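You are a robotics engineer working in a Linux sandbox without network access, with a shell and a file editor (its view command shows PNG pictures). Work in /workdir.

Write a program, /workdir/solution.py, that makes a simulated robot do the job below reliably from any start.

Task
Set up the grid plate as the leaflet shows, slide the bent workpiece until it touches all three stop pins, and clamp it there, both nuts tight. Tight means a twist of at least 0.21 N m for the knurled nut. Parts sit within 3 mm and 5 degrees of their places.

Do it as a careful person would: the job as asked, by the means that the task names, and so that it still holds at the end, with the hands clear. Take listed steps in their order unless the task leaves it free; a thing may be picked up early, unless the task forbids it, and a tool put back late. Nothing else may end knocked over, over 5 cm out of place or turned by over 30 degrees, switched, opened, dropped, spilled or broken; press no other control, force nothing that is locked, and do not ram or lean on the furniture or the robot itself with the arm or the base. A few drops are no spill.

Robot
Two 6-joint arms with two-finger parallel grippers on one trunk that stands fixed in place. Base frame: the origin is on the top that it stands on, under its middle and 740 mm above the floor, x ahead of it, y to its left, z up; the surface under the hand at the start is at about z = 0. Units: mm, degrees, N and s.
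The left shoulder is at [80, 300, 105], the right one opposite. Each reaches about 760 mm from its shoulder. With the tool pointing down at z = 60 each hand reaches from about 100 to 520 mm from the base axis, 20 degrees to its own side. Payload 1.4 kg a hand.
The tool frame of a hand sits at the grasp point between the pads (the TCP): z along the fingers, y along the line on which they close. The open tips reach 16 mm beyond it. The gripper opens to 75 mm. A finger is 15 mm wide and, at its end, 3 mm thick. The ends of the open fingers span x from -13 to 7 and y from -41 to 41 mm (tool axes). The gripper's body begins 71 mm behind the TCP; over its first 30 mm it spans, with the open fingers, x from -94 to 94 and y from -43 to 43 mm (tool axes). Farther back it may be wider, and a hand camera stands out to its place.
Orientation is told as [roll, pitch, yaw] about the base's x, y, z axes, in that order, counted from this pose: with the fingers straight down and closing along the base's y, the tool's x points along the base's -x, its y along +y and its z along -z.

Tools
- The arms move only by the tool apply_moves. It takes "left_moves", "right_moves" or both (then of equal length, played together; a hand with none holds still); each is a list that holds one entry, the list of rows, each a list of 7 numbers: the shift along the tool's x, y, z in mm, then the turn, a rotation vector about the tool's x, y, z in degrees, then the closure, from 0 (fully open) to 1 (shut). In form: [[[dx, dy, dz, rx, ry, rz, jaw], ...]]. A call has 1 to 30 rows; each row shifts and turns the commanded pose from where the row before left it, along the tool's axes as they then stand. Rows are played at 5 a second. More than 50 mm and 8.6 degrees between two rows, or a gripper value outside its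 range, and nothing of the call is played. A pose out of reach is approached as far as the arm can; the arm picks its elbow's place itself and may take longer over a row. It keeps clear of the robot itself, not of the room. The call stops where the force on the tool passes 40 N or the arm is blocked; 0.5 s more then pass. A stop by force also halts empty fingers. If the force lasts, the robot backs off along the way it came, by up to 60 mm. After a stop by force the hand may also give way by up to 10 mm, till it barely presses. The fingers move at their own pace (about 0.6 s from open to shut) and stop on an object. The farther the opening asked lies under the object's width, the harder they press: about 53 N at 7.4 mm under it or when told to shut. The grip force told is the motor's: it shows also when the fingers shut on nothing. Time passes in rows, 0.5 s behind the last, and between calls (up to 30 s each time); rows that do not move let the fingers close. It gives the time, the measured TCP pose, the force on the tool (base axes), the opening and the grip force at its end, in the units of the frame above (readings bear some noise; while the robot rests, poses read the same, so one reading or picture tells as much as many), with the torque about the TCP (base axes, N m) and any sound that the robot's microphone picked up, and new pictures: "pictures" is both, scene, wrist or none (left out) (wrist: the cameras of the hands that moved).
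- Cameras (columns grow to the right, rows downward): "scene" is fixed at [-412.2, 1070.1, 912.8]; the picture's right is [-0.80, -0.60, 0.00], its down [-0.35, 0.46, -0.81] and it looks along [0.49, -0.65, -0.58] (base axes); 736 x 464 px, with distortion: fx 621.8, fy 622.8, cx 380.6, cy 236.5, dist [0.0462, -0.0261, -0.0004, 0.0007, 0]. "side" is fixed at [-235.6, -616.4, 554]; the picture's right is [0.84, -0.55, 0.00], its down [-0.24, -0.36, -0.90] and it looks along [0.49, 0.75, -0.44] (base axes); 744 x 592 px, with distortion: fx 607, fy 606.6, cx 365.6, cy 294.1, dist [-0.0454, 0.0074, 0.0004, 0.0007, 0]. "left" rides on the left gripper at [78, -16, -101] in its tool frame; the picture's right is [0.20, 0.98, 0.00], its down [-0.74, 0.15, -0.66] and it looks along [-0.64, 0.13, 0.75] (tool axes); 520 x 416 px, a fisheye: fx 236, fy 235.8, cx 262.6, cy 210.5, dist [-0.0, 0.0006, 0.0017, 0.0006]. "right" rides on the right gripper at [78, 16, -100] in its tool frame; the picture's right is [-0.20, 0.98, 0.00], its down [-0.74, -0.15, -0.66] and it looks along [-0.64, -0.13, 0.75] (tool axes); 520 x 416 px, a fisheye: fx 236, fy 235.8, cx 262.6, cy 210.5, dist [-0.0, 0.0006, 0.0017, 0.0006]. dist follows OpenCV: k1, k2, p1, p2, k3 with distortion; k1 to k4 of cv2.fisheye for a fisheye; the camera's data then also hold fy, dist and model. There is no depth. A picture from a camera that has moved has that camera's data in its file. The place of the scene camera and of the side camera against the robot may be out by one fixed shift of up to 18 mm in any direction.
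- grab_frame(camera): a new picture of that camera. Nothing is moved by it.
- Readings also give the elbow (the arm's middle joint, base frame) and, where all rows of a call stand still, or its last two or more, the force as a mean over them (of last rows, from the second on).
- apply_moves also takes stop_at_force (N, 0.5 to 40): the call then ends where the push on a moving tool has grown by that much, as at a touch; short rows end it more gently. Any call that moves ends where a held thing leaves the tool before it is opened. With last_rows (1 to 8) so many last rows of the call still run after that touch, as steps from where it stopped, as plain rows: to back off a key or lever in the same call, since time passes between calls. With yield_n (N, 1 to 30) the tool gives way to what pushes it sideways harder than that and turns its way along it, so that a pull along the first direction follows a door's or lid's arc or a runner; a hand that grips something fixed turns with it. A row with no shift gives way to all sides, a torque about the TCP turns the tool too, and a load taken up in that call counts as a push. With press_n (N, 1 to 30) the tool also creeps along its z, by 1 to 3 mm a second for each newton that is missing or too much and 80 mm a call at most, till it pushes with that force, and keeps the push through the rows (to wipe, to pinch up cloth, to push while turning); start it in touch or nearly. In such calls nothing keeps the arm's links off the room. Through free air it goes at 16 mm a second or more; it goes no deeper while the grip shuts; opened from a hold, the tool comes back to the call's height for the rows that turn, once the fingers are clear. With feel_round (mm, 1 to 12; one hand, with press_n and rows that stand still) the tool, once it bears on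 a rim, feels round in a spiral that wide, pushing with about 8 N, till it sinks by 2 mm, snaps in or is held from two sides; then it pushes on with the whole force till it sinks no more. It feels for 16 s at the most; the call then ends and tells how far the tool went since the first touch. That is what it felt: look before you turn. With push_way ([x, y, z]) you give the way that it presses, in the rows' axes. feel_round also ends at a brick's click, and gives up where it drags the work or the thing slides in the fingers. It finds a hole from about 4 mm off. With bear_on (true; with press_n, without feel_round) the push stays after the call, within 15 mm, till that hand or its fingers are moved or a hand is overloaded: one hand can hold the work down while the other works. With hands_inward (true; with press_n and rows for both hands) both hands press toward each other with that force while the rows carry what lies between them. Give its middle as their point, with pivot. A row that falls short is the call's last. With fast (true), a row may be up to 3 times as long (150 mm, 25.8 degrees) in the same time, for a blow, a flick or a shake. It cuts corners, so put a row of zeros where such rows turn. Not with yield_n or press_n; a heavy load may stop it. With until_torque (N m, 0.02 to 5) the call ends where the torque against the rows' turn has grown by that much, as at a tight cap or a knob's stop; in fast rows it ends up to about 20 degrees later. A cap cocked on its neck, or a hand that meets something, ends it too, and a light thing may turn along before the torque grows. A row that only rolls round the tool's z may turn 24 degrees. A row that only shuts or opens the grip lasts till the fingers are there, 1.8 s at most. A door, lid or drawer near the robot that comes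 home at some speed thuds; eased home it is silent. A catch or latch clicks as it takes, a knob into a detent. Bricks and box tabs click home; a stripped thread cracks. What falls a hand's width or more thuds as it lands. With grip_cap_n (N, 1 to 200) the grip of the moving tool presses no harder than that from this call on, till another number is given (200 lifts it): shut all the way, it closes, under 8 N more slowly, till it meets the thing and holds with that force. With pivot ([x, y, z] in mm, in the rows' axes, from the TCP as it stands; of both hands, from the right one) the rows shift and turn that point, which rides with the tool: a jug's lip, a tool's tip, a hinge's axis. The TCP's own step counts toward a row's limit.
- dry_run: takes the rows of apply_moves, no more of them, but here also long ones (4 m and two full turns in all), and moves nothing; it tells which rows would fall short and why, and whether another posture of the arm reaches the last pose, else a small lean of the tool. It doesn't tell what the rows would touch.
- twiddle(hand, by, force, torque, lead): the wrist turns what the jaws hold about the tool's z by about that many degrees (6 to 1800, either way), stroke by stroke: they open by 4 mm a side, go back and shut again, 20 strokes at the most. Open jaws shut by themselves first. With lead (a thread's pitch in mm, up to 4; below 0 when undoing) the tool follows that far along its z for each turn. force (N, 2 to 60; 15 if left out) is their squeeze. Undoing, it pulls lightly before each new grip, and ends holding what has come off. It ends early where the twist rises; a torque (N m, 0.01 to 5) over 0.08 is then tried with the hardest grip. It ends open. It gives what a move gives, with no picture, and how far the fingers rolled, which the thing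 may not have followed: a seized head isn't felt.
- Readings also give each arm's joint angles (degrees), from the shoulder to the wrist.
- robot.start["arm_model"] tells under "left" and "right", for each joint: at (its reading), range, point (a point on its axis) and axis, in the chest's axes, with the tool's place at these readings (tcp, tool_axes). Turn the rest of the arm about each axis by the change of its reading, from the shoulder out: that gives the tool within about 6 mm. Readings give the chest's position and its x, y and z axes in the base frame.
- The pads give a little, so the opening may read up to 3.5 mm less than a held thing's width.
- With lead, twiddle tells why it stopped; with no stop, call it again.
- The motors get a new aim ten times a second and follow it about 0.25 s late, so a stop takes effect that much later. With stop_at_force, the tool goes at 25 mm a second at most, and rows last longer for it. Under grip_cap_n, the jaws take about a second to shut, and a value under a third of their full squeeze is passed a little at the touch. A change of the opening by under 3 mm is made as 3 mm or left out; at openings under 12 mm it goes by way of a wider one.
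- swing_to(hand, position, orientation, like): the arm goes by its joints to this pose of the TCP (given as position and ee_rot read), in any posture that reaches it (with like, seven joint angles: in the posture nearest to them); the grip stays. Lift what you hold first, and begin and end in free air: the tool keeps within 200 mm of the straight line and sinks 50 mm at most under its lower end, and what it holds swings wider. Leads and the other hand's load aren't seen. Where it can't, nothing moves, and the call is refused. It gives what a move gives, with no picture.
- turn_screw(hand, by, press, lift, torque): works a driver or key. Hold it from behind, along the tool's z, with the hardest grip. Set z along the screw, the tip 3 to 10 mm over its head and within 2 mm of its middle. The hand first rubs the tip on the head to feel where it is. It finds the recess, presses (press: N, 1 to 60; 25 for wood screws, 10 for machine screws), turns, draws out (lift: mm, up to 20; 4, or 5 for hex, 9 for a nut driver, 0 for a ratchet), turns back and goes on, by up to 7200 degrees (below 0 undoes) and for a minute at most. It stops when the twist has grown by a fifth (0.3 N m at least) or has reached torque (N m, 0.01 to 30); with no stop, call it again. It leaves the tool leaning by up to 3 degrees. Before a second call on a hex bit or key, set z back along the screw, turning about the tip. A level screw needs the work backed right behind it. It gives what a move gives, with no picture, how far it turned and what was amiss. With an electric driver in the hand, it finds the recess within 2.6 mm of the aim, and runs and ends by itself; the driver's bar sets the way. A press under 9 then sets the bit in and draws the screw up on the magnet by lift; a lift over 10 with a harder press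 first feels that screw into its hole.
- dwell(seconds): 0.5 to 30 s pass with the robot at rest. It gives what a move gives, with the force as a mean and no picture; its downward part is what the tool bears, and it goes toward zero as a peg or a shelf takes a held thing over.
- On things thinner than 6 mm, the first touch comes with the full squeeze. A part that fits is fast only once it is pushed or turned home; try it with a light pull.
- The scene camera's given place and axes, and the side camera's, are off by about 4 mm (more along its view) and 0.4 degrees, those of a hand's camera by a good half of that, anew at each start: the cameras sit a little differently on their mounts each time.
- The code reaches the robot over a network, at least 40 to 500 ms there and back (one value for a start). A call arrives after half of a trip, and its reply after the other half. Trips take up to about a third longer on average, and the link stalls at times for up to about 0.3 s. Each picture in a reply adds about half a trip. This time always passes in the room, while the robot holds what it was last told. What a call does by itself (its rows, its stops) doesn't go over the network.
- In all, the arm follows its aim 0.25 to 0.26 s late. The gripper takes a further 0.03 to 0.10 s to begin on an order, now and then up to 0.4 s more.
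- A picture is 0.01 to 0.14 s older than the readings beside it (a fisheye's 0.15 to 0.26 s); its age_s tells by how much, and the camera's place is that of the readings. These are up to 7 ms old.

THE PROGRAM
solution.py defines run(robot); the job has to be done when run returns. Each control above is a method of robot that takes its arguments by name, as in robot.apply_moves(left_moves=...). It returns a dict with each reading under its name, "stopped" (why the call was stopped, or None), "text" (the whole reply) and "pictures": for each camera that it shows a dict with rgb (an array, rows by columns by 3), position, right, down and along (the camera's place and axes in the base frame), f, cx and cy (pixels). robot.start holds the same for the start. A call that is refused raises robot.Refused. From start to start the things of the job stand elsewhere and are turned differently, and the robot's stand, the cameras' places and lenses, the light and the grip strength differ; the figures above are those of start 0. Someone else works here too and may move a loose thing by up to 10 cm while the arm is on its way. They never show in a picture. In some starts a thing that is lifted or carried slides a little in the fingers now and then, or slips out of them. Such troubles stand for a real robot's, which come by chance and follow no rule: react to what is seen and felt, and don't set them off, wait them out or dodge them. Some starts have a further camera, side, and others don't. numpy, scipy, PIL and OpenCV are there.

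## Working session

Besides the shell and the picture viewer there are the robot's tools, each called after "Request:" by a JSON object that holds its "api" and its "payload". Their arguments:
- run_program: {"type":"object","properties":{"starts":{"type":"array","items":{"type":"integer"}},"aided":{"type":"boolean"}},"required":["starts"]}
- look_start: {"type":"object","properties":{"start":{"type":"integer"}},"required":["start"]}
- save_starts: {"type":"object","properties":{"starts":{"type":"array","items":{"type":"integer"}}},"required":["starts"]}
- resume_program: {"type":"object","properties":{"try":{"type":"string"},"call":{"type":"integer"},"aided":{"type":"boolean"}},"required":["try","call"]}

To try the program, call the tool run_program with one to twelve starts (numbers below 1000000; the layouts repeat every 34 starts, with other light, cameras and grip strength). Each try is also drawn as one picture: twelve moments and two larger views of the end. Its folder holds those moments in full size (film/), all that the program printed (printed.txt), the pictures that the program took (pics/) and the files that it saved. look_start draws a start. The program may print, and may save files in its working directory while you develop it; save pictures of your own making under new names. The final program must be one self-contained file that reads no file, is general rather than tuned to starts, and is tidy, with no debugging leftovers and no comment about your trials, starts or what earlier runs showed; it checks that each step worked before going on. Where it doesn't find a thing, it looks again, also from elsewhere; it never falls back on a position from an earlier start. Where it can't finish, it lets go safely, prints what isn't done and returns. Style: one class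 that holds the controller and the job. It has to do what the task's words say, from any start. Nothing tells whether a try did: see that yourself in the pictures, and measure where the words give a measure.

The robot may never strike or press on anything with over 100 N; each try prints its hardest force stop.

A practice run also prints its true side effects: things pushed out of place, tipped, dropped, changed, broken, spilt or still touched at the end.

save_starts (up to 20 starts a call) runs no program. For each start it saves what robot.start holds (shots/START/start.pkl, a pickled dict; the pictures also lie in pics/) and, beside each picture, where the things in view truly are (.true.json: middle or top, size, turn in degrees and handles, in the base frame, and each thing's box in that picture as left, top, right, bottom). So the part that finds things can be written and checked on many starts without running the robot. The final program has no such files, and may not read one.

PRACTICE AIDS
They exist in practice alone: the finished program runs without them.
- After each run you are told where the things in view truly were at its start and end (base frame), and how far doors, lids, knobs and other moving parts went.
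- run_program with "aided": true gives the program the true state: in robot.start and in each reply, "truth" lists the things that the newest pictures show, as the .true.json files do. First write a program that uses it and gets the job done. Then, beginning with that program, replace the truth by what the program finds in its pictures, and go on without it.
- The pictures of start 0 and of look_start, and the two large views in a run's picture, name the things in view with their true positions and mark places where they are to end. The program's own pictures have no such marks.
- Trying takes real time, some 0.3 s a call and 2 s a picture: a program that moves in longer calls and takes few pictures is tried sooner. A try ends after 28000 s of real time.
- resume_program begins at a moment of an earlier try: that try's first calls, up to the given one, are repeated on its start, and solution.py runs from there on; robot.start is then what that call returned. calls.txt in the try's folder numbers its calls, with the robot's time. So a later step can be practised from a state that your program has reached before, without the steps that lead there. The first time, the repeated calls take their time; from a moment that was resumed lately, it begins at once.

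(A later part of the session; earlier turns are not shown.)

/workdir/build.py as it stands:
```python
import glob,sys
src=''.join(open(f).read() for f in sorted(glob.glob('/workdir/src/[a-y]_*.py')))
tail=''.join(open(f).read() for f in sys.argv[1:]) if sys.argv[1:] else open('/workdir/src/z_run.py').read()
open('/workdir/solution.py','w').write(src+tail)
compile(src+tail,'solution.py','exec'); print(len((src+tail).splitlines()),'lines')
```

```bash
cd /workdir && cat src/h_job.py src/z_run.py dev_log.py dev_run.py lg.sh
```

```text
    # ---- The job

    def get_bearings(self):
        """Calibrates both arms on the plate, maps the bench and finds the parts."""
        raised = [(arm, mirrored(arm.side, SURVEY[0])) for arm in self.arms]
        rows = max(len(self.sweep(arm, [q])) for arm, q in raised)
        self.play([(arm, self.sweep(arm, [q], rows)) for arm, q in raised])
        views = self.survey()
        for arm in self.arms:
            self.learn_camera(arm, [view for view in views if view.arm is arm])
        unused = [self.develop(view) for view in views]
        for _ in range(2):
            unused = [view for view in unused if not self.sight_plate(view)]
        if self.plate is None:
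            raise Unfinished("the grid plate was not found")
        self.map_bench([view for view in self.rebased(views) if view.arm.sightings])
        self.map_clutter(BIN_HEIGHT)
        for arm in self.arms[::-1]:
            for _ in range(4 if arm.sightings else 7):
                been = np.array([sighting.q for sighting in arm.sightings] + [view.q for view in views if view.arm is arm][len(SURVEY):] + [arm.q])

                def rate(sight, q):
                    novelty = np.linalg.norm((q[:, None] - been) * [1, 1.5, 1.5, 1, 1, 0.4], axis=2).min(1)
                    return 4 * np.maximum(0, sight[:, 2] + 0.8) + np.abs(q[:, 4]) / 40 - novelty / 30

                view = self.look_at(arm, self.plate[:3, 3], (230, 300, 380), rate)
                if view is not None:
                    views.append(view)
                    self.sight_plate(view)
        self.take_stock(self.rebased(views))

    def rebased(self, views):
        for view in views:
            view.camera = self.camera(view.arm, view.q, view.slack)
        return views

    def offset(self, part, at, view):
        """How far a picture shows a part from a pose on the plate: shift and turn. None if it does not show it there."""
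        part.at = at = self.plate_in(view) @ at
        turning = 1 if part.kind.closing is None else 5
        if not self.refit(view, part, pose(position=middle(part)), [2, 2, 2, 1.5, 1.5, turning]):
            return None
        return as_change(np.linalg.inv(at) @ part.at)

    def sits(self, part, at):
        """Whether a part that was just let go is seen at its place, by the hand as it stands or else from elsewhere."""
        views = [self.develop(self.look(self.busy))]
        while views[-1] is not None:
            off = self.offset(part, at, views[-1])
            if off is not None and np.linalg.norm(off[:3]) < 3.5 and np.linalg.norm(off[3:5]) < 4 and abs(off[5]) < 3:
                part.at = self.plate @ at @ nudge(off * (part.kind.closing is not None))
                return True
            if len(views) == 3:
                break
            views.append(self.look_from(35, place(self.plate @ at, part.kind.middle), (160, 220), views))
        return False

    def install(self, entry):
        """Brings a part to its place in the fixture."""
        kind = entry.kind
        at = shifted(entry.at, OFF_THE_PINS * (kind is WORKPIECE))
        rests = shifted(at, THREAD_LENGTH * Z * (kind is NUT))
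        for _ in range(14):
            part = next((part for part in self.candidates(kind) if self.inspect(part) and part.kind is kind), None)
            if part is None:
                raise Unfinished(f"no loose {kind.name} was found")
            if self.carry(part, self.stop(kind, self.plate @ at, name=entry.hole)) and self.sits(part, rests):
                part.home = entry
                return part
        raise Unfinished(f"the {kind.name} could not be put at {entry.hole}")

    def gaps(self, piece):
        """The workpiece's gaps to the three pins, as a picture from above shows them."""
        view = self.look_from(0, place(self.plate, np.array([-15.0, -5, 17])), (170, 220))
        at = np.linalg.inv(self.plate) @ piece.at
        off = None if view is None else self.offset(piece, at, view)
        if off is None:
            return np.full(3, np.inf)
        piece.at = self.plate @ at @ nudge(off)
        pins = [GRID[entry.hole] + 16 * Z for entry in FIXTURE if entry.kind is PIN]
        return gap(part_solids(piece)[0], place(self.plate, np.array(pins))) - 8

    def slide(self, piece):
        """Slides the workpiece by its flange against the end pin and the side pins, then pushes it home with one finger."""
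        goal = self.stop(WORKPIECE, self.plate @ piece.home.at, name=piece.home.hole)
        for _ in range(5):
            step = self.plan(piece, goal, relay=False)
            if self.attempt(self.grasp, piece, step):
                arm, (x, y, _) = step.arm, self.plate[:3, :3].T
                tool = self.tool_for(piece, goal.at, step.tool)
                tool[2, 3] = self.tool(arm)[2, 3]
                self.glide(arm, shifted(tool, -3 * x + (self.tool(arm) - tool)[:3, 3] @ y * y), 1.5, False)
                self.glide(arm, shifted(tool, -3 * x + 4 * y), 1.5, False)
                self.unhand(arm)
                self.set_jaw(arm, 16, 3)
                self.glide(arm, shifted(tool, 7 * y), 1.5, False)
                self.glide(arm, shifted(tool, -3 * x + 12 * y), 1, False)
                self.glide(arm, shifted(tool, -3 * x), 2)
                self.glide(arm, hover(self.tool(arm)), 8)
            if self.gaps(piece).max() < 0.5:
                return
        raise Unfinished("the workpiece does not touch all three pins")

    def free_turn(self, arm, nut):
        """The widest run of headings, falling, through which an upright hand can turn a nut."""
        yaws = np.arange(180, -180, -6.0)
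        q = self.solve(arm, self.on_nut(nut.at, yaws, 0))
        free = self.reachable(arm, q, 5) & self.reachable(arm, self.solve(arm, self.on_nut(nut.at, yaws, HOVER)), 3)
        if free.any():
            free[free] = self.clearance(arm, q[free], NUT.hand, self.obstacles(arm, nut))[1] > 3
        runs = [np.cumprod(np.roll(free, -first)).sum() for first in range(len(yaws))]
        return yaws[np.argmax(runs)] - 6.0 * np.arange(min(max(runs), 34))

    def on_nut(self, at, yaws, height):
        return at @ pose(turn(Z, yaws) @ DOWN, np.multiply.outer(20 + height + 0 * yaws, Z))

    def tighten(self, nut):
        """Runs a nut down its stud, stroke by stroke, and twists it tight. Tells whether it took the twist."""
        arm, yaws = max(((arm, self.free_turn(arm, nut)) for arm in self.arms),
                        key=lambda choice: len(choice[1]) + 0.5 * (choice[0] is self.busy))
        self.set_jaw(arm, NUT.width + JAW_ROOM - 4, 0)
        if len(yaws) < 5 or not self.travel(arm, self.solve(arm, self.on_nut(nut.at, yaws[0], HOVER))):
            return False
        at = self.plate_in(self.develop(self.look(arm))) @ nut.home.at
        height, tight = max(nut.at[2, 3] - at[2, 3], 0), False
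        self.glide(arm, self.on_nut(at, yaws[0], height), 7)
        fall = THREAD_PITCH * (yaws[0] - yaws) / 360
        for _ in range(int(1.6 * THREAD_LENGTH / fall[-1])):
            self.set_jaw(arm, 0, 3)
            if not self.holds(arm, NUT):
                break
            ring = self.solve(arm, self.on_nut(at, yaws[1:], height - 0.8 - fall[1:]))
            tight = self.play([(arm, ring)], False, until_torque=0.25) and self.twist_tight(arm, at, height, yaws[-1])
            if tight:
                break
            height = max(height - fall[-1], 0)
            self.set_jaw(arm, NUT.width + JAW_ROOM - 4, 2)
            back = yaws[:np.abs((self.yaw_on(arm, at) - yaws + 180) % 360 - 180).argmin() + 1][::-1]
            self.play([(arm, self.solve(arm, self.on_nut(at, np.r_[back[1::2], yaws[0]], height)))], fast=True)
        self.let_go(arm, NUT)
        nut.at = shifted(self.plate @ nut.home.at, (0 if tight else height) * Z)
        return bool(tight)

    def yaw_on(self, arm, at):
        return heading((np.linalg.inv(at) @ self.tool(arm))[:3, :3] @ -X)

    def twist_tight(self, arm, at, height, last):
        """Twists on in small steps till the wrist trails far enough, then eases off. False if the nut still runs."""
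        yaw, lags = self.yaw_on(arm, at), [0]
        for turned in np.arange(2, min((yaw - last) % 360 + 4, 40), 1.5):
            self.play([(arm, self.solve(arm, self.on_nut(at, np.array([yaw - turned]), height - 0.8)))], False)
            lags.append(arm.q[5] - arm.aim[5])
            if lags[-1] > TIGHT_LAG:
                break
        self.play([(arm, [self.joints(arm)])], False)
        return lags[-1] > TIGHT_LAG or len(lags) > 12 and min(lags[-8:]) > LEAST_LAG

    def clamp(self, nut):
        """Tightens a nut and sees that it is down on its strap."""
        for _ in range(3):
            if self.tighten(nut) and self.sits(nut, nut.home.at):
                return
        raise Unfinished(f"the nut at {nut.home.hole} is not tight")

    def work(self):
        self.get_bearings()
        for part in list(filter(self.on_plate, self.parts)):
            self.inspect(part)
        for entry in FIXTURE:
            part = self.install(entry)
            if entry.kind is WORKPIECE:
                piece = part
                self.slide(piece)
            elif entry.kind is STRAP and entry.hole == STUDS[-1] and self.gaps(piece).max() > 0.5:
                self.slide(piece)
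        nuts = [part for part in self.parts if part.home and part.kind is NUT]
        for nut in nuts + nuts[:1]:
            self.clamp(nut)

    def run(self):
        try:
            self.work()
            print("The workpiece is clamped against its three pins and both nuts are tight.")
        except (Unfinished, self.robot.Refused) as trouble:
            left = [f"{entry.kind.name} at {entry.hole}" for entry in FIXTURE if entry not in [part.home for part in self.parts]]
            print(f"Not done: {trouble}. Not in place: {', '.join(left) or 'nothing'}. The workpiece is not clamped.")
        for arm in self.arms:
            if arm.held:
                self.set_aside(arm)
        for arm in sorted(self.arms, key=lambda arm: arm is not self.busy):
            self.park(arm)


def run(robot):
    Fixturer(robot).run()

# ---- dev logging
import pickle,time
np.set_printoptions(suppress=True,linewidth=200,precision=1)
LOG=open('log.txt','w'); F=None; VIEWS=[]
def log(*a): print(f"{getattr(F,'reply',{}).get('t',0):.0f}s #{CALLS[0]}",*a,file=LOG,flush=True)
CALLS=[0]; CAP=[2000]
class Spy:
    def __init__(s,r): s.r=r; s.start=r.start; s.Refused=r.Refused
    def __getattr__(s,n):
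        def call(**k):
            if getattr(F,'reply',{}).get('t',0)>CAP[0]: raise TimeoutError('time cap')
            CALLS[0]+=1; out=getattr(s.r,n)(**k)
            if out.get('stopped') or n not in('apply_moves','grab_frame') or 'press_n' in k or 'sound' in out['text'] or 'short' in out['text']: log(n,'|',' '.join(l for l in out['text'].splitlines() if not l.startswith(('left_','right_','chest','t:')))[:600])
            return out
        return call
def wrap(name,after):
    old=getattr(Fixturer,name)
    def new(self,*a,**k):
        t=time.process_time(); r=old(self,*a,**k); after(self,r,time.process_time()-t,*a,**k); return r
    setattr(Fixturer,name,new)
def _look(f,v,dt,arm):
    v.n=len(VIEWS); v.t=getattr(f,'reply',{}).get('t',0)
    VIEWS.append(dict(hand=arm.name,rgb=cv2.imencode('.png',v.rgb)[1],q=v.q,slack=v.slack,width=v.width,lens=v.lens,others=[q for _,q in v.others],fits=[],errors=arm.errors,plate=f.plate,t=v.t))
wrap('look',_look)
_fo=fit_outline
def fit_outline(views,kind,at,frame,spread,reaches):
    r=_fo(views,kind,at,frame,spread,reaches); v=views[0]
    if hasattr(v,'n'):
        VIEWS[v.n]['fits'].append((kind.name,at,r.at,r.quality,v.camera)); reaches[0]==7 or log(f'  fit v{v.n} {kind.name} q={r.quality:.2f}',r.change,'at',place(r.at,kind.middle))
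    return r
wrap('plan',lambda f,r,dt,part,goal,holder=None,relay=True: log('plan',part.kind.name,'held' if holder else '',r and f"{r.arm.name} cost {r.cost:.1f} stop {r.stop.name} {r.stop.at[:3,3]} axis {r.stop.at[:3,2]} toolz {r.tool[:3,2]} q {f.solve(r.arm,r.tool).round()}",f'{dt:.1f}cpu'))
wrap('grasp',lambda f,r,dt,part,step: log('grasp',r,'w',step.arm.width,part.grip is not None and part.grip[:3,3]))
wrap('plate_in',lambda f,r,dt,v: log('  plate_in',r is not f.plate and as_change(np.linalg.inv(f.plate)@r)))
def _glide(f,r,dt,arm,goal,*a,**k):
    if arm.held or r: log('  glide',r or '',f.tool(arm)[:3,3]-goal[:3,3],'F',arm.force,'w',arm.width)
wrap('glide',_glide)
wrap('settle',lambda f,r,dt,arm,goal,*a,**k: log('  settle',r,f.tool(arm)[:3,3]-goal[:3,3]))
wrap('go',lambda f,r,dt,arm,goal: r or log('GO FAILED',arm.name,goal,f.joints(arm)))
def desc(g): return f"{g.kind.name} {g.score:.2f} {middle(g)} t{np.degrees(np.arccos(np.clip(g.at[2,2],-1,1))):.0f} y{heading(g.at[:3,0]):.0f}"
wrap('identify',lambda f,r,dt,views,part: log(' identify',[v.n for v in views],' | '.join(map(desc,r)),f'{dt:.1f}cpu'))
wrap('recognise',lambda f,r,dt,views,*a: log(' recognise',[v.n for v in views],' | '.join(map(desc,r)),f'{dt:.1f}cpu'))
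wrap('inspect',lambda f,r,dt,part: r or log('INSPECT FAILED',desc(part)))
wrap('put',lambda f,r,dt,part,step: log('put' if r else 'PUT FAILED',step.stop.name,'grip',part.grip[:3,3]))
wrap('stir',lambda f,r,dt,arm,*a: log('  STIR',f.tool(arm)[:3,3],'F',arm.force))
wrap('drag',lambda f,r,dt,p: log('DRAG',f.tool(f.busy)[:3,2:].T,p.at[:3,3]))
wrap('dropped',lambda f,r,dt,arm: r and log('DROPPED',f.tool(arm)[:3,3]))
wrap('offset',lambda f,r,dt,part,at,v: log('  offset',v.n,r))
wrap('sits',lambda f,r,dt,part,at: log('sits' if r else 'SITS FAILED',part.kind.name))
wrap('gaps',lambda f,r,dt,part: log('gaps',r.round(2).tolist()))
wrap('free_turn',lambda f,r,dt,arm,nut: log('free_turn',arm.name,r[:1],len(r)))
wrap('twist_tight',lambda f,r,dt,arm,at,h,last: log('twist_tight',r,f'h {h:.1f}','T',f.reply[arm.name+'_wrist_torque']))
wrap('tighten',lambda f,r,dt,nut: log('tighten' if r else 'TIGHTEN FAILED'))
wrap('install',lambda f,r,dt,e: log('=== installed',e.kind.name,e.hole))
wrap('get_bearings',lambda f,r,dt: log('plate',f.plate[:3,3],heading(f.plate[:3,0]),[len(a.sightings) for a in f.arms],len(f.leaflet),len(f.rack),f'{dt:.0f}cpu'))
def dump(f):
    pickle.dump(f.robot.start,open('start.pkl','wb')); pickle.dump(VIEWS,open('views.pkl','wb'))
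    pickle.dump(dict(plate=f.plate,arms=[(a.errors,a.mount,getattr(a,'gains',None)) for a in f.arms]),open('cal.pkl','wb'))
def run(robot):
    global F
    F=f=Fixturer(Spy(robot)); t=time.process_time()
    try: f.run()
    except Exception:
        import traceback; log('CRASH',traceback.format_exc()); print('CRASH',traceback.format_exc()[-300:])
    finally:
        dump(f); import resource; log('END cpu',round(time.process_time()-t),'rss',resource.getrusage(0).ru_maxrss//1024,'views',len(VIEWS))
#!/bin/bash
# lg.sh RUN from_pattern lines [exclude]
awk -v p="$2" 'f||$0~p{f=1;print}' runs/$1/log.txt | grep -v "${4:-plate_in\|  glide\|settle\|SEAT grip}" | sed 's/  */ /g; s/\[ /[/g; s/ \]/]/g; s/[0-9.]*cpu//' | cut -c1-${W:-190} | head -$3
```

```bash
cd /workdir && python build.py dev_log.py dev_run.py
```

```text
2008 lines
```

Request:
{"api": "run_program", "payload": {"starts": [2,10,12,25,1,6]}}

```text
start 2: the program ran to its end; ended at 550 s after 128 calls; force stops 0; side effects: none; picture: runs/020_start2/film.png
truly, at the start (base frame, mm): rest pad middle [91.0, 30.0, 15.0], turned 2.0 degrees; rest pad middle [279.0, 14.0, 15.0], turned -154.0 degrees; rest pad middle [267.0, 255.0, 15.0], turned -79.0 degrees; stop pin middle [205.0, -184.0, 28.0], turned -173.0 degrees; stop pin middle [474.0, -18.0, 28.0], turned 93.0 degrees; stop pin middle [157.0, -109.0, 28.0], turned 118.0 degrees; bent steel workpiece middle [736.0, -181.0, 17.0], turned 62.0 degrees; spacer sleeve middle [259.0, -308.0, 9.0], turned -112.0 degrees; clamp strap middle [670.0, -333.0, 5.0], turned -66.0 degrees; spacer sleeve middle [422.0, -559.0, 9.0], turned -65.0 degrees; clamp strap middle [553.0, -431.0, 5.0], turned -30.0 degrees; knurled nut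 middle [302.0, -343.0, 9.0], turned -72.0 degrees; knurled nut middle [672.0, -470.0, 9.0], turned 40.0 degrees; rubber mallet middle [325.0, 424.0, 29.0], turned -37.0 degrees; leaflet middle [597.0, 107.0, 133.0], turned -39.0 degrees
truly, at the end (base frame, mm): rest pad middle [91.0, 30.0, 15.0], turned 2.0 degrees; rest pad middle [346.0, -120.0, 23.0], turned 176.0 degrees; rest pad middle [403.0, -177.0, 23.0], turned -154.0 degrees; stop pin middle [205.0, -184.0, 28.0], turned -173.0 degrees; stop pin middle [474.0, -18.0, 28.0], turned 93.0 degrees; stop pin middle [157.0, -109.0, 28.0], turned 118.0 degrees; bent steel workpiece middle [736.0, -181.0, 17.0], turned 62.0 degrees; spacer sleeve middle [259.0, -308.0, 9.0], turned -112.0 degrees; clamp strap middle [670.0, -333.0, 5.0], turned -66.0 degrees; spacer sleeve middle [422.0, -559.0, 9.0], turned -65.0 degrees; clamp strap middle [553.0, -431.0, 5.0], turned -30.0 degrees; knurled nut middle [302.0, -343.0, 9.0], turned -72.0 degrees; knurled nut middle [672.0, -470.0, 9.0], turned 40.0 degrees; rubber mallet middle [325.0, 424.0, 29.0], turned -37.0 degrees
Not done: the pad could not be put at D2. Not in place: pad at D2, pin at B3, pin at C4, pin at E4, workpiece at D3, sleeve at C1, sleeve at E1, strap at C1, strap at E1, nut at C1, nut at E1. The workpiece is not clamped.

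start 10: the program ran to its end; ended at 1761 s after 743 calls; force stops 0; side effects: none; picture: runs/020_start10/film.png
truly, at the start (base frame, mm): rest pad middle [436.0, 401.0, 15.0], turned -125.0 degrees; rest pad middle [142.0, 181.0, 15.0], turned 132.0 degrees; rest pad middle [136.0, 387.0, 15.0], turned -66.0 degrees; stop pin middle [404.0, 305.0, 28.0], turned 6.0 degrees; stop pin middle [201.0, 308.0, 8.0], turned -171.0 degrees; stop pin middle [132.0, 257.0, 28.0], turned -2.0 degrees; bent steel workpiece middle [418.0, -220.0, 17.0], turned -117.0 degrees; spacer sleeve middle [197.0, -311.0, 9.0], turned 125.0 degrees; clamp strap middle [276.0, -95.0, 5.0], turned 32.0 degrees; spacer sleeve middle [457.0, 11.0, 9.0], turned -102.0 degrees; clamp strap middle [201.0, -185.0, 5.0], turned -140.0 degrees; knurled nut middle [156.0, 96.0, 9.0], turned -94.0 degrees; knurled nut middle [137.0, -110.0, 9.0], turned 82.0 degrees; parts bin middle [640.0, -370.0, 63.0], turned -87.0 degrees; leaflet middle [641.0, 137.0, 133.0], turned -83.0 degrees; rubber mallet middle [680.0, 570.0, 29.0], turned -82.0 degrees
truly, at the end (base frame, mm): rest pad middle [310.0, 90.0, 23.0], turned 115.0 degrees; rest pad middle [310.0, 170.0, 23.0], turned 87.0 degrees; stop pin middle [310.0, 211.0, 36.0], turned -54.0 degrees; stop pin middle [350.0, 90.0, 36.0], turned -172.0 degrees; stop pin middle [350.0, 170.0, 36.0], turned 0.0 degrees; bent steel workpiece middle [297.0, 133.0, 54.0], turned -90.0 degrees; spacer sleeve middle [231.0, 171.0, 31.0], turned -55.0 degrees; clamp strap middle [246.0, 91.0, 44.0], turned -90.0 degrees; spacer sleeve middle [230.0, 90.0, 31.0], turned -102.0 degrees; clamp strap middle [247.0, 170.0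, 44.0], turned -90.0 degrees; knurled nut middle [230.0, 170.0, 58.0], turned -59.0 degrees; knurled nut middle [230.0, 90.0, 58.0], turned 137.0 degrees
The workpiece is clamped against its three pins and both nuts are tight.

start 12: the program ran to its end; ended at 1693 s after 739 calls; force stops 0; side effects: none; picture: runs/020_start12/film.png
truly, at the start (base frame, mm): rest pad middle [270.0, 220.0, 23.0], turned 45.0 degrees; rest pad middle [166.0, 338.0, 15.0], turned 168.0 degrees; rest pad middle [283.0, 624.0, 15.0], turned -137.0 degrees; stop pin middle [113.0, 456.0, 28.0], turned -12.0 degrees; stop pin middle [440.0, 595.0, 28.0], turned 59.0 degrees; stop pin middle [134.0, 205.0, 8.0], turned 66.0 degrees; bent steel workpiece middle [449.0, -74.0, 17.0], turned -95.0 degrees; spacer sleeve middle [340.0, -151.0, 9.0], turned -159.0 degrees; clamp strap middle [100.0, 39.0, 5.0], turned 9.0 degrees; spacer sleeve middle [472.0, 237.0, 9.0], turned -117.0 degrees; clamp strap middle [182.0, -274.0, 5.0], turned -152.0 degrees; knurled nut middle [196.0, -49.0, 9.0], turned -168.0 degrees; knurled nut middle [102.0, -76.0, 9.0], turned -44.0 degrees; parts bin middle [640.0, -320.0, 63.0], turned -87.0 degrees; leaflet middle [637.0, 141.0, 133.0], turned -90.0 degrees; rubber mallet middle [680.0, 620.0, 29.0], turned -82.0 degrees
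truly, at the end (base frame, mm): rest pad middle [310.0, 220.0, 23.0], turned 45.0 degrees; rest pad middle [310.0, 140.0, 23.0], turned 133.0 degrees; stop pin middle [350.0, 140.0, 36.0], turned -58.0 degrees; stop pin middle [350.0, 220.0, 36.0], turned 15.0 degrees; stop pin middle [310.0, 260.0, 36.0], turned 163.0 degrees; bent steel workpiece middle [297.0, 182.0, 54.0], turned -90.0 degrees; spacer sleeve middle [230.0, 221.0, 31.0], turned -85.0 degrees; clamp strap middle [246.0, 140.0, 44.0], turned -90.0 degrees; spacer sleeve middle [230.0, 140.0, 31.0], turned -118.0 degrees; clamp strap middle [246.0, 221.0, 44.0], turned -90.0 degrees; knurled nut middle [230.0, 220.0, 58.0], turned -177.0 degrees; knurled nut middle [230.0, 140.0, 58.0], turned -19.0 degrees
The workpiece is clamped against its three pins and both nuts are tight.

start 25: the program ran to its end; ended at 645 s after 291 calls; force stops 0; side effects: none; picture: runs/020_start25/film.png
truly, at the start (base frame, mm): rest pad middle [137.0, -1.0, 15.0], turned -142.0 degrees; rest pad middle [133.0, 89.0, 15.0], turned 98.0 degrees; rest pad middle [458.0, -63.0, 15.0], turned 85.0 degrees; stop pin middle [306.0, -45.0, 16.0], turned 8.0 degrees; stop pin middle [347.0, 196.0, 28.0], turned -162.0 degrees; stop pin middle [503.0, -151.0, 28.0], turned -141.0 degrees; bent steel workpiece middle [413.0, -487.0, 17.0], turned 54.0 degrees; spacer sleeve middle [172.0, -663.0, 9.0], turned 111.0 degrees; clamp strap middle [372.0, -643.0, 5.0], turned -139.0 degrees; spacer sleeve middle [487.0, -324.0, 9.0], turned -83.0 degrees; clamp strap middle [303.0, -657.0, 5.0], turned 24.0 degrees; knurled nut middle [249.0, -412.0, 9.0], turned 30.0 degrees; knurled nut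 middle [173.0, -516.0, 9.0], turned 71.0 degrees; leaflet middle [643.0, -277.0, 133.0], turned -92.0 degrees; rubber mallet middle [680.0, 220.0, 29.0], turned -82.0 degrees
truly, at the end (base frame, mm): rest pad middle [310.0, -180.0, 23.0], turned 173.0 degrees; rest pad middle [310.0, -260.0, 23.0], turned 23.0 degrees; rest pad middle [270.0, -220.0, 23.0], turned 70.0 degrees; stop pin middle [350.0, -180.0, 36.0], turned -138.0 degrees; stop pin middle [310.0, -140.0, 36.0], turned 139.0 degrees; stop pin middle [350.0, -260.0, 36.0], turned -141.0 degrees; bent steel workpiece middle [297.0, -218.0, 54.0], turned -90.0 degrees; spacer sleeve middle [230.0, -260.0, 31.0], turned -100.0 degrees; clamp strap middle [372.0, -643.0, 5.0], turned -139.0 degrees; spacer sleeve middle [230.0, -180.0, 31.0], turned -53.0 degrees; clamp strap middle [303.0, -657.0, 5.0], turned 24.0 degrees; knurled nut middle [249.0, -412.0, 9.0], turned 30.0 degrees; knurled nut middle [173.0, -516.0, 9.0], turned 71.0 degrees
Not done: the strap could not be put at C1. Not in place: strap at C1, strap at E1, nut at C1, nut at E1. The workpiece is not clamped.

start 1: the program ran to its end; ended at 677 s after 325 calls; force stops 0; side effects: none; picture: runs/020_start1/film.png
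truly, at the start (base frame, mm): rest pad middle [343.0, 701.0, 15.0], turned -95.0 degrees; rest pad middle [333.0, 452.0, 15.0], turned -34.0 degrees; rest pad middle [123.0, 479.0, 15.0], turned 110.0 degrees; stop pin middle [183.0, 704.0, 28.0], turned -130.0 degrees; stop pin middle [438.0, 615.0, 28.0], turned -137.0 degrees; stop pin middle [152.0, 315.0, 28.0], turned -48.0 degrees; bent steel workpiece middle [487.0, 9.0, 17.0], turned 8.0 degrees; spacer sleeve middle [462.0, 317.0, 9.0], turned -136.0 degrees; clamp strap middle [284.0, -36.0, 5.0], turned -7.0 degrees; spacer sleeve middle [63.0, -78.0, 9.0], turned -88.0 degrees; clamp strap middle [320.0, -200.0, 5.0], turned -161.0 degrees; knurled nut middle [36.0, 102.0, 9.0], turned -74.0 degrees; knurled nut middle [141.0, 236.0, 9.0], turned 104.0 degrees; leaflet middle [605.0, 321.0, 133.0], turned -93.0 degrees; parts bin middle [640.0, -220.0, 63.0], turned -87.0 degrees
truly, at the end (base frame, mm): rest pad middle [310.0, 240.0, 23.0], turned -169.0 degrees; rest pad middle [270.0, 280.0, 23.0], turned 116.0 degrees; rest pad middle [310.0, 320.0, 23.0], turned 35.0 degrees; stop pin middle [350.0, 240.0, 36.0], turned 140.0 degrees; stop pin middle [310.0, 361.0, 36.0], turned -123.0 degrees; stop pin middle [350.0, 320.0, 36.0], turned -107.0 degrees; bent steel workpiece middle [296.0, 283.0, 54.0], turned -89.0 degrees; spacer sleeve middle [462.0, 317.0, 9.0], turned -136.0 degrees; clamp strap middle [284.0, -36.0, 5.0], turned -7.0 degrees; spacer sleeve middle [63.0, -78.0, 9.0], turned -88.0 degrees; clamp strap middle [320.0, -200.0, 5.0], turned -161.0 degrees; knurled nut middle [36.0, 102.0, 9.0], turned -74.0 degrees; knurled nut middle [141.0, 236.0, 9.0], turned 104.0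 degrees
Not done: the workpiece does not touch all three pins. Not in place: sleeve at C1, sleeve at E1, strap at C1, strap at E1, nut at C1, nut at E1. The workpiece is not clamped.

start 6: the program ran to its end; ended at 740 s after 345 calls; force stops 0; side effects: none; picture: runs/020_start6/film.png
truly, at the start (base frame, mm): rest pad middle [268.0, 399.0, 15.0], turned -157.0 degrees; rest pad middle [222.0, 498.0, 15.0], turned -153.0 degrees; rest pad middle [467.0, 266.0, 15.0], turned 44.0 degrees; stop pin middle [441.0, 550.0, 28.0], turned 18.0 degrees; stop pin middle [402.0, 507.0, 28.0], turned 121.0 degrees; stop pin middle [313.0, 412.0, 28.0], turned -51.0 degrees; bent steel workpiece middle [339.0, -48.0, 17.0], turned 36.0 degrees; spacer sleeve middle [154.0, 115.0, 9.0], turned 16.0 degrees; clamp strap middle [160.0, 200.0, 5.0], turned -135.0 degrees; spacer sleeve middle [449.0, 96.0, 9.0], turned -156.0 degrees; clamp strap middle [67.0, -123.0, 5.0], turned 117.0 degrees; knurled nut middle [159.0, -90.0, 9.0], turned 72.0 degrees; knurled nut middle [338.0, -197.0, 9.0], turned -166.0 degrees; leaflet middle [631.0, 228.0, 133.0], turned -82.0 degrees; parts bin middle [640.0, -270.0, 63.0], turned -87.0 degrees; rubber mallet middle [680.0, 670.0, 29.0], turned -82.0 degrees
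truly, at the end (base frame, mm): rest pad middle [270.0, 230.0, 23.0], turned -112.0 degrees; rest pad middle [310.0, 270.0, 23.0], turned 177.0 degrees; rest pad middle [310.0, 190.0, 23.0], turned 29.0 degrees; stop pin middle [310.0, 310.0, 36.0], turned 52.0 degrees; stop pin middle [350.0, 190.0, 36.0], turned 107.0 degrees; stop pin middle [350.0, 270.0, 36.0], turned -142.0 degrees; bent steel workpiece middle [297.0, 232.0, 54.0], turned -90.0 degrees; spacer sleeve middle [230.0, 190.0, 31.0], turned 76.0 degrees; clamp strap middle [164.0, 480.0, 5.0], turned -30.0 degrees; spacer sleeve middle [230.0, 270.0, 31.0], turned 129.0 degrees; clamp strap middle [246.0, 270.0, 44.0], turned -89.0 degrees; knurled nut middle [159.0, -90.0, 9.0], turned 72.0 degrees; knurled nut middle [338.0, -197.0, 9.0], turned -166.0 degrees
Not done: the strap could not be put at E1. Not in place: strap at E1, nut at C1, nut at E1. The workpiece is not clamped.
```

```bash
cd /workdir; for s in 2 25 1 6 10 12; do echo "#### $s"; grep -E "===|FAIL|DROP|STIR|DRAG|gaps|tighten|twist|free_turn|END|CRASH|out of reach" runs/020_start$s/log.txt | cut -c1-150 | awk '{k=$3 $4} {if(k==p){c++} else {c=0}; p=k; if(c<3) print}' | head -60; done
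```

```text
#### 2
199s #71 === installed pad C3
246s #96 === installed pad E3
550s #128 END cpu 326 rss 485 views 43
#### 25
111s #40 GO FAILED left [-81.   55.  -56.4 -12.2  24.1 -90.1] [-81.2  55.9 -60.3  -9.9  23.9 -89.8]
192s #70 === installed pad C3
238s #90 === installed pad E3
271s #109 === installed pad D2
483s #214 gaps [-0.4, -0.14, -0.02]
518s #234 === installed sleeve C1
559s #252 === installed sleeve E1
645s #291 END cpu 120 rss 481 views 82
#### 1
203s #76 === installed pad C3
233s #93 === installed pad E3
350s #150 === installed pad D2
437s #185 GO FAILED right [ 65.5  65.3 -61.1 -57.4  -3.3  -3.4] [ 65.5  68.4 -66.7 -54.   -3.5  -3.6]
437s #185   glide out of reach [  0.   0. -30.] F [ 2.1  4.8 -0.4] w 14.9
437s #185 PUT FAILED C4 grip [31.2 -0.  34.2]
437s #185 GO FAILED right [ 65.5  65.3 -61.1 -57.4  -3.3  -3.4] [ 65.5  68.4 -66.7 -54.   -3.5  -3.6]
437s #185   glide out of reach [  0.   0. -30.] F [ 2.1  4.8 -0.4] w 14.9
437s #185 PUT FAILED C4 grip [31.2 -0.  34.2]
437s #185 GO FAILED right [ 61.2  20.8  15.  -89.    0.2  -0.8] [ 65.5  68.4 -66.7 -54.   -3.5  -3.6]
437s #185   glide out of reach [  0.   0. -30.] F [ 2.1  4.8 -0.4] w 14.9
437s #185 PUT FAILED G3 grip [31.2 -0.  34.2]
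437s #185 GO FAILED right [ 67.3  14.1  23.7 -90.9   7.4   4.5] [ 65.5  68.4 -66.7 -54.   -3.5  -3.6]
437s #185   glide out of reach [  0.   0. -30.] F [ 2.1  4.8 -0.4] w 14.9
437s #185 PUT FAILED G1 grip [31.2 -0.  34.2]
437s #185 GO FAILED right [ 60.   56.1 -43.4 -66.    1.2  -0.1] [ 65.5  68.4 -66.7 -54.   -3.5  -3.6]
437s #185   glide out of reach [  0.   0. -30.] F [ 2.1  4.8 -0.4] w 14.9
437s #185 PUT FAILED D5 grip [31.2 -0.  34.2]
437s #185 GO FAILED right [ 50.5  31.6  -4.2 -64.9  41.9  40.1] [ 65.5  68.4 -66.7 -54.   -3.5  -3.6]
437s #185   glide out of reach [  0.   0. -30.] F [ 2.1  4.8 -0.4] w 14.9
437s #185 PUT FAILED G3 grip [31.2 -0.  34.2]
437s #185 GO FAILED right [ 52.3  30.    1.6 -84.5   7.3   4.6] [ 65.5  68.4 -66.7 -54.   -3.5  -3.6]
437s #185   glide out of reach [  0.   0. -30.] F [ 2.1  4.8 -0.4] w 14.9
437s #185 PUT FAILED G5 grip [31.2 -0.  34.2]
437s #185 GO FAILED right [ 79.7  21.5  10.7 -73.6 -36.6 -34.9] [ 65.5  68.4 -66.7 -54.   -3.5  -3.6]
437s #185   glide out of reach [  0.   0. -30.] F [ 2.1  4.8 -0.4] w 14.9
437s #185 PUT FAILED G1 grip [31.2 -0.  34.2]
437s #185 GO FAILED right [-60.   0.  10. -18.  -0.  -0.] [ 65.5  68.4 -66.7 -54.   -3.5  -3.6]
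485s #210 === installed pin C4
516s #230 === installed pin E4
556s #251 === installed workpiece D3
588s #266 gaps [-0.99, 1.97, -0.11]
610s #280 gaps [-1.05, 1.49, -0.07]
630s #295 gaps [-1.05, 2.05, -0.21]
650s #309 gaps [-1.08, 1.32, -0.23]
671s #324 gaps [-1.1, 1.61, -0.13]
676s #325 END cpu 117 rss 528 views 70
#### 6
205s #70 === installed pad C3
236s #89 === installed pad E3
269s #106 === installed pad D2
333s #140   STIR [350.9 270.2  61.3] F [ 5.2 -0.3  4. ]
347s #147   STIR [350.3 271.5  61.4] F [5.2 0.6 4.8]
358s #157 === installed pin C4
390s #177 === installed pin E4
446s #201 === installed workpiece D3
474s #217 gaps [0.02, 2.48, 2.98]
502s #232 gaps [-0.57, 0.07, -0.74]
540s #249 === installed sleeve C1
578s #267 === installed sleeve E1
606s #277 apply_moves | left hand out of reach, approached as far as the arm can: row 1 (row 1: the arm would meet the robot's body; short by 6.0 mm a
680s #306   STIR [227.3 268.5  79.8] F [5.5 1.7 5.4]
692s #316 === installed strap C1
740s #345 END cpu 121 rss 480 views 84
#### 10
188s #69 === installed pad C3
271s #108 === installed pad E3
311s #126 === installed pad D2
406s #170   STIR [343.8 163.1  68.9] F [2.2 3.7 3.6]
419s #177   STIR [344.2 162.8  68.2] F [ 1.7 -0.2  4.8]
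431s #183   STIR [343.  161.9  63.5] F [2.8 3.8 0.1]
442s #188   STIR [343. 162.  65.] F [ 5.   6.8 -0.8]
455s #195   STIR [344.  161.5  64. ] F [ 3.9  2.5 -0.3]
457s #196 PUT FAILED C4 grip [33.8 -0.2 38.2]
475s #205   STIR [359.4 171.7  70.1] F [7.2 4.8 0.4]
488s #212   STIR [357.5 170.3  73.9] F [5.1 3.  0.8]
502s #219   STIR [352.7 158.9  63.9] F [4.1 1.7 0.4]
515s #226   STIR [351.7 165.2  70.4] F [7.9 6.3 1.2]
528s #233   STIR [351.5 160.4  60.2] F [ 2.8  0.6 -0.3]
532s #237 === installed pin C4
860s #379   STIR [340.6  82.1  66.5] F [ 3.  -6.8 -0.6]
865s #383 === installed pin E4
903s #402 === installed workpiece D3
937s #417 gaps [-0.49, 1.32, -0.65]
958s #431 gaps [-0.89, -0.0, -0.43]
1002s #453 === installed sleeve C1
1048s #470   STIR [230.5  89.   85.2] F [ 4.2 -4.7  6.3]
1059s #475   STIR [231.5  89.3  84.7] F [ 2.9 -1.8  6.4]
1076s #486 === installed sleeve E1
1125s #507   STIR [231.1 173.1  81.9] F [ 0.2 -6.9 -1.6]
1136s #517 === installed strap C1
1171s #536   STIR [231.1  92.1  78.3] F [ 1.1 -1.  -0.5]
1181s #544 === installed strap E1
1192s #547 gaps [-0.55, 0.02, 0.1]
1237s #570 === installed nut C1
1295s #598 === installed nut E1
1295s #598 free_turn left [168.] 34
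1295s #598 free_turn right [] 0
1521s #661 twist_tight True h 0.0 T [-0.02, -0.04, -0.13]
1525s #663 tighten
1525s #664 free_turn left [150.] 34
1525s #664 free_turn right [60.] 4
1739s #727 twist_tight True h 1.4 T [-0.05, -0.16, -0.14]
1742s #729 tighten
1742s #730 free_turn left [168.] 34
1742s #730 free_turn right [] 0
1754s #739 twist_tight True h 0.0 T [0.08, 0.09, -0.05]
1757s #741 tighten
1761s #743 END cpu 210 rss 482 views 133
#### 12
183s #70 === installed pad C3
216s #90 === installed pad E3
255s #107 === installed pad D2
317s #126 PUT FAILED G1 grip [-36.5   0.6  44.7]
330s #129 PUT FAILED G1 grip [-41.5   0.1  37. ]
354s #136   STIR [315.5  54.   67.9] F [ 6.   1.2 -0.1]
393s #157 === installed pin B3
424s #179 === installed pin C4
454s #199 === installed pin E4
531s #238 gaps [-0.21, -0.05, -0.47]
582s #258   STIR [220.5 218.9  79.1] F [ 1.9  3.5 -1.4]
593s #263   STIR [227.7 217.7  86.2] F [ 0.  -0.2  3.3]
602s #270 === installed sleeve C1
631s #288 === installed sleeve E1
695s #320   STIR [231.5 219.7  79.6] F [5.4 0.3 6.9]
706s #325   STIR [231.4 219.6  79.5] F [4.5 0.1 7.7]
716s #330   STIR [228.8 218.3  79.5] F [0.8 1.2 4.6]
727s #335   STIR [228.8 221.2  79.6] F [5.9 1.  7.3]
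740s #342   STIR [229.9 216.5  79.5] F [1.5 0.1 4.5]
741s #343 PUT FAILED C1 grip [ 2.   0.8 19.7]
754s #350   STIR [228.6 220.2  79.5] F [4.3 0.7 6.1]
765s #355   STIR [231.1 220.2  79.6] F [5.8 1.4 8.1]
777s #362   STIR [227.6 219.6  79.7] F [2.  0.3 4.4]
788s #366   STIR [228.9 221.4  79.7] F [0.5 0.1 4.8]
798s #370   STIR [228.9 219.6  79.5] F [ 4.8 -1.2  7.2]
799s #371 PUT FAILED C1 grip [ 1.7  0.9 20.3]
811s #377   STIR [229.  218.6  79.4] F [5.9 0.8 6.1]
822s #382   STIR [230.9 219.8  79.5] F [ 5.4 -1.5  6.7]
831s #385   STIR [227.1 219.2  79.5] F [7.  1.1 5.8]
842s #390   STIR [229.2 221.4  79.7] F [ 4.6 -0.4  6.8]
854s #396   STIR [229.  217.6  79.6] F [5.  0.2 6.9]
855s #397 PUT FAILED C1 grip [ 1.6  0.9 20.3]
867s #403   STIR [229.8 219.5  79.4] F [4.  0.4 5.6]
877s #407   STIR [230.6 219.   79.5] F [5.2 1.5 4.3]
889s #413   STIR [227.1 217.7  79.7] F [2.1 1.4 6.3]
901s #420   STIR [230.3 219.8  79.4] F [5.6 0.3 6. ]
913s #426   STIR [230.3 217.3  79.6] F [ 4.6 -0.6  4.4]
914s #427 PUT FAILED C1 grip [ 1.6  0.8 20.3]
1005s #463   STIR [228.8 219.   80.4] F [4.4 0.5 4.9]
1015s #472 === installed strap C1
1082s #509 === installed strap E1
1087s #511 gaps [-0.03, -1.58, -1.88]
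1132s #533 === installed nut C1
1245s #588   STIR [228.8 140.   79.3] F [3.3 0.4 0.3]
1250s #592 === installed nut E1
1250s #592 free_turn left [-168.] 34
1250s #592 free_turn right [] 0
1463s #657 twist_tight True h 0.0 T [-0.09, 0.05, -0.11]
1466s #659 tighten
1466s #660 free_turn left [168.] 34
1466s #660 free_turn right [] 0
1673s #724 twist_tight True h 0.0 T [0.0, 0.01, -0.16]
1676s #726 tighten
1676s #727 free_turn left [-168.] 34
1676s #727 free_turn right [] 0
1686s #735 twist_tight True h 0.2 T [0.07, 0.12, -0.27]
1689s #737 tighten
1693s #739 END cpu 173 rss 493 views 119
```

```bash
cd /workdir && ./lg.sh 020_start12 "installed sleeve E1" 60 "NOTHING" ; echo ...; ./lg.sh 020_start12 "^914s" 60 "NOTHING"
```

```text
631s #288 === installed sleeve E1
638s #291 identify [68] strap 0.88 [181.8 -272. 4.2] t0 y-152 | strap 0.73 [181.4 -271.9 3.3] t180 y29 
638s #291 plan strap right cost 21.9 stop None [174.1 -257.5 -0.9] axis [-0. 0. 1.] toolz [-0.2 0.3 -0.9] q [-19. -8. 55. -29. 15. -40.] 
643s #293 fit v69 strap q=1.00 [-1.5 -0.9 -0.4 -0.4 0.2 0.1 -0.1] at [180.3 -273. 3.8]
646s #296 settle True [0.6 -0.6 2.2]
648s #297 grasp True w 21.3 [1.4 -0. 21.9]
650s #298 glide [1.1 -0.2 -2.] F [1.2 0. -3.8] w 21.3
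650s #298 plan strap held right cost 11.9 stop None [283.5 -60. 0.] axis [0. 0. 1.] toolz [-0.4 0. -0.9] q [36. 41. -9. -12. 14. -33.] 
654s #300 fit v70 strap q=1.00 [-1.5 -0.1 1.3 0.1 -1.2 -0.2 -0.] at [303.4 -58.6 17.1]
655s #301 settle True [-1. -0.1 -0.9]
656s #302 glide [0.4 0.6 -1.8] F [1. 0.9 -0.5] w 21.3
656s #303 glide [-0. 0.3 0.9] F [5.9 2.9 3.6] w 21.3
656s #303 put None grip [-0.6 -0.2 23.2]
663s #307 identify [71] strap 0.68 [298.8 -60.6 3.9] t1 y-91 | strap 0.53 [296.5 -59.7 2.7] t0 y86 
663s #307 plan strap left cost 11.8 stop None [282.4 -60.4 -1.3] axis [-0. 0. 1.] toolz [0. -0. -1.] q [-52. 46. -26. -21. -0. 51.] 
675s #310 fit v72 strap q=1.00 [1.3 -0.2 -1.1 0.2 -0.1 -0.2 -0.1] at [300.1 -60.8 2.8]
678s #312 settle True [-0.4 0.3 0.1]
679s #313 grasp True w 21.3 [3.9 -0. 19.]
681s #314 glide [0.1 -0.5 -4.3] F [-1.8 1.2 -2.9] w 21.3
681s #314 plan strap held left cost 4.3 stop C1 [228.1 220. 39.] axis [0. 0. 1.] toolz [0. 0. -1.] q [-20. -3. 33. -30. -0. 20.] 
685s #316 fit v73 strap q=0.98 [-1.6 0.5 0.6 -0.9 -0.9 0.4 0.1] at [246.4 221.2 81.9]
685s #316 plate_in [0.5 -0.5 -1.4 -0.3 -0.2 -0.2]
686s #317 glide [-0.7 -0. -0.6] F [-1.2 -1.6 0.8] w 21.3
687s #318 settle True [0.1 0. -0.2]
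689s #319 glide [1.4 0.5 10.7] F [3.4 -0.5 12.9] w 21.3
695s #320 STIR [231.5 219.7 79.6] F [5.4 0.3 6.9]
696s #321 glide [0.5 -0.2 -0.6] F [-0.8 -1.4 -1.2] w 21.3
698s #323 settle True [0.2 0.3 0.4]
699s #324 glide [-0.1 -0.4 10.7] F [4.2 -1.8 11.6] w 21.3
706s #325 STIR [231.4 219.6 79.5] F [4.5 0.1 7.7]
707s #326 glide [-0.2 -0.9 -1.1] F [0.8 0.1 -2.7] w 21.3
708s #328 settle True [0.2 -0.4 -0.1]
710s #329 glide [0.7 -0.9 10.7] F [3.8 -0.3 14.9] w 21.3
716s #330 STIR [228.8 218.3 79.5] F [0.8 1.2 4.6]
717s #331 glide [-0.3 -1.6 0.] F [-3.4 -0.5 -2.] w 21.3
719s #333 settle True [0.1 -0.4 0.5]
721s #334 glide [-1. 0. 10.5] F [4.7 -1.3 13.2] w 21.3
727s #335 STIR [228.8 221.2 79.6] F [5.9 1. 7.3]
728s #336 glide [-0.6 -0.7 0.2] F [-4.4 3.5 -3.5] w 21.3
732s #340 settle False [0.3 -1.2 0.6]
733s #341 glide [-0.4 -1. 10.8] F [3. -2.8 13.3] w 21.3
740s #342 STIR [229.9 216.5 79.5] F [1.5 0.1 4.5]
741s #343 glide [0.6 1.1 0.4] F [0.6 -1.9 -3.5] w 21.3
741s #343 PUT FAILED C1 grip [2. 0.8 19.7]
741s #343 plan strap held left cost 8.1 stop C1 [228.1 220. 39.] axis [0. 0. 1.] toolz [-0. -0. -1.] q [-19. -3. 33. -29. -1. 20.] 
743s #345 fit v74 strap q=1.00 [-0.3 0.1 0.5 0.2 -0.2 -0.2 0.2] at [245.5 220.5 85.9]
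743s #345 plate_in [-0.5 -0.2 0.3 0. -0.1 0.]
745s #346 glide [-0.4 0.1 0.1] F [-0.3 0.9 1.5] w 21.3
746s #348 settle True [0.1 0.1 0.3]
748s #349 glide [-1.1 0.4 8.9] F [3.7 -0.4 10.1] w 21.3
754s #350 STIR [228.6 220.2 79.5] F [4.3 0.7 6.1]
755s #351 glide [-1.4 -0.3 1.1] F [-3.9 0.8 -4.1] w 21.3
757s #353 settle True [0.3 -0.2 0.2]
759s #354 glide [-0. -0.4 9.] F [4.4 -2.7 12.1] w 21.3
765s #355 STIR [231.1 220.2 79.6] F [5.8 1.4 8.1]
766s #356 glide [0.6 0.3 -0.2] F [-1.9 2.1 -3.2] w 21.3
769s #360 settle False [0.3 0.2 -0.7]
771s #361 glide [-0.5 0.2 9.1] F [4. -1.3 12.3] w 21.3
777s #362 STIR [227.6 219.6 79.7] F [2. 0.3 4.4]
778s #363 glide [-0.4 -1.3 0.4] F [-4.2 0. -3.5] w 21.3
...
914s #427 glide [-0.3 0.1 0.4] F [-0.9 -0.3 -3.8] w 21.3
914s #427 PUT FAILED C1 grip [1.6 0.8 20.3]
914s #427 plan strap held None 
914s #427 plan strap held None 
914s #427 plan strap held left cost 0.3 stop None [168.2 465.7 0.] axis [0. 0. 1.] toolz [0. -0. -1.] q [64. -4. 44. -39. -0. 56.] 
920s #429 fit v77 strap q=1.00 [0.5 -0.2 -1.3 0.3 0.9 -0.1 0.] at [160.9 476.8 20.5]
921s #430 settle True [0.1 -0.8 -1.4]
922s #431 glide [-0.1 0.7 -0.3] F [0.7 0.4 1.3] w 21.3
923s #432 glide [0.4 -0.7 0.4] F [-0.2 1. 0.] w 21.3
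923s #432 put None grip [2.4 0.6 19.]
928s #436 identify [78] strap 0.78 [160.9 476.1 3.] t1 y30 | strap 0.77 [161.5 477.9 -2.6] t2 y-149 
935s #438 identify [78, 79] strap 0.84 [160.8 476.1 2.9] t1 y30 | strap 0.71 [161.1 478.1 -3.1] t178 y-149 
935s #438 plan strap None 
943s #440 identify [80] strap 0.85 [100.7 38.4 2.] t0 y9 | strap 0.75 [99.4 39.6 4.] t180 y-170 
950s #442 identify [80, 81] strap 0.86 [100.7 38.4 2.] t0 y9 | strap 0.71 [99.4 39.6 4.] t180 y-170 
950s #442 plan strap None 
957s #444 identify [82] strap 0.85 [99.8 38.1 1.2] t0 y9 | strap 0.74 [98.3 39.5 3.6] t180 y-170 
964s #446 identify [82, 83] strap 0.86 [99.8 38.1 1.2] t0 y9 | strap 0.68 [98.3 39.5 3.6] t180 y-170 
964s #446 plan strap None 
972s #448 identify [84] strap 0.88 [159.4 476.8 3.8] t0 y31 | strap 0.74 [159.9 476.7 2.8] t180 y-149 
972s #448 plan strap left cost 27.0 stop None [167.7 462.6 -1.2] axis [0. -0. 1.] toolz [0.1 -0.1 -1.] q [68. -0. 42. -37. -5. 52.] 
981s #451 fit v85 strap q=0.88 [0.6 -1.1 -1.2 0.1 0.2 -0. -0.1] at [159.9 475.8 2.6]
984s #454 settle True [-0.3 0.7 0.6]
986s #455 grasp True w 21.3 [3.3 -0. 20.1]
987s #456 glide [-0.3 0.6 -1.4] F [-0.7 -0.2 -3.9] w 21.3
987s #456 plan strap held left cost 19.4 stop C1 [228.1 220. 39.] axis [0. 0. 1.] toolz [-0.1 -0. -1.] q [-18. 4. 28. -24. -2. 18.] 
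994s #458 fit v86 strap q=1.00 [-2. 0.4 -0.2 -0.6 -0.7 -0.2 0.1] at [242.9 222.3 83.6]
994s #458 plate_in [-0.5 -1.7 -2. -0.7 0.1 -0.1]
996s #459 glide [-0.3 -1.3 -0.3] F [-0.8 -1.6 0.7] w 21.3
997s #461 settle True [-0.1 -0.2 0.5]
999s #462 glide [0.8 -0.9 11.3] F [4.7 -1.9 12.6] w 21.3
1005s #463 STIR [228.8 219. 80.4] F [4.4 0.5 4.9]
1006s #464 glide [0.2 -0.7 -0.2] F [-3.3 -0.6 -2.] w 21.3
1008s #467 settle True [0.4 -0.1 -0.2]
1010s #468 glide [0.9 0.3 -1.4] F [-0.2 -0.1 0.9] w 21.3
1012s #469 glide [0.8 -0.4 2.3] F [1. -1. 5.2] w 21.3
1012s #469 put C1 grip [1. 0.6 19.9]
1015s #472 plate_in [-0.3 -0.6 0.9 -0.1 -0.1 -0.1]
1015s #472 fit v87 strap q=0.93 [-0.2 0.6 -0.1 0.8 -0.1 0. -0.2] at [244. 221.1 44.7]
1015s #472 offset 87 [-0.7 -0.1 -0.2 0.1 0.8 0.]
1015s #472 sits strap
1015s #472 === installed strap C1
1019s #474 identify [88] strap 0.85 [100.2 37.4 2.7] t0 y9 | strap 0.74 [98.6 39. 5.2] t180 y-170 
1019s #474 plan strap left cost 22.4 stop None [102.9 21.2 -2.3] axis [0. -0. 1.] toolz [-0. 0. -1.] q [-79. 17. 19. -37. -1. -2.] 
1026s #476 fit v89 strap q=1.00 [0.2 -0.2 -0.5 0. -0.2 -0.3 -0.1] at [100.4 37.3 2.2]
1028s #478 settle True [-0.3 -0.1 1.4]
1030s #479 grasp True w 21.3 [-2.8 -0. 20.]
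1031s #480 glide [-0.2 -1.6 -3.2] F [0.5 -1.7 -3.] w 21.3
1031s #480 plan strap held left cost 10.8 stop None [168.2 465.7 0.] axis [0. 0. 1.] toolz [-0. 0. -1.] q [40. -13. 51. -37. 1. -100.] 
1040s #482 fit v90 strap q=0.99 [-0.2 0.2 -1. -0.5 -0.5 -0.3 0.2] at [159.5 477.3 20.2]
1042s #484 settle False [0. 0.6 -0.8]
1042s #485 glide [-1.1 -0.5 -1.7] F [-1. 0.8 2.2] w 21.3
1044s #486 glide [0.1 -0.3 -0.3] F [-0.2 0.3 2.4] w 21.3
1044s #486 put None grip [-3.2 0.4 19.]
1049s #490 identify [91] strap 0.88 [159.1 478.8 3.6] t0 y30 | strap 0.74 [159.4 478.7 2.8] t180 y-149 
1049s #490 plan strap left cost 11.2 stop None [167.4 464.5 -1.4] axis [0. -0. 1.] toolz [0.1 -0.1 -1.] q [68. 0. 41. -37. -5. 52.] 
1058s #493 fit v92 strap q=0.87 [-0.5 -0.4 -0.9 0.1 0.3 -0.2 -0.1] at [158.6 478.4 2.7]
1062s #496 settle True [0. 0.5 1.1]
1064s #497 grasp True w 21.3 [2.9 -0. 20.5]
1065s #498 glide [0. 1.2 -0.7] F [-0.5 1.1 -3.1] w 21.3
```

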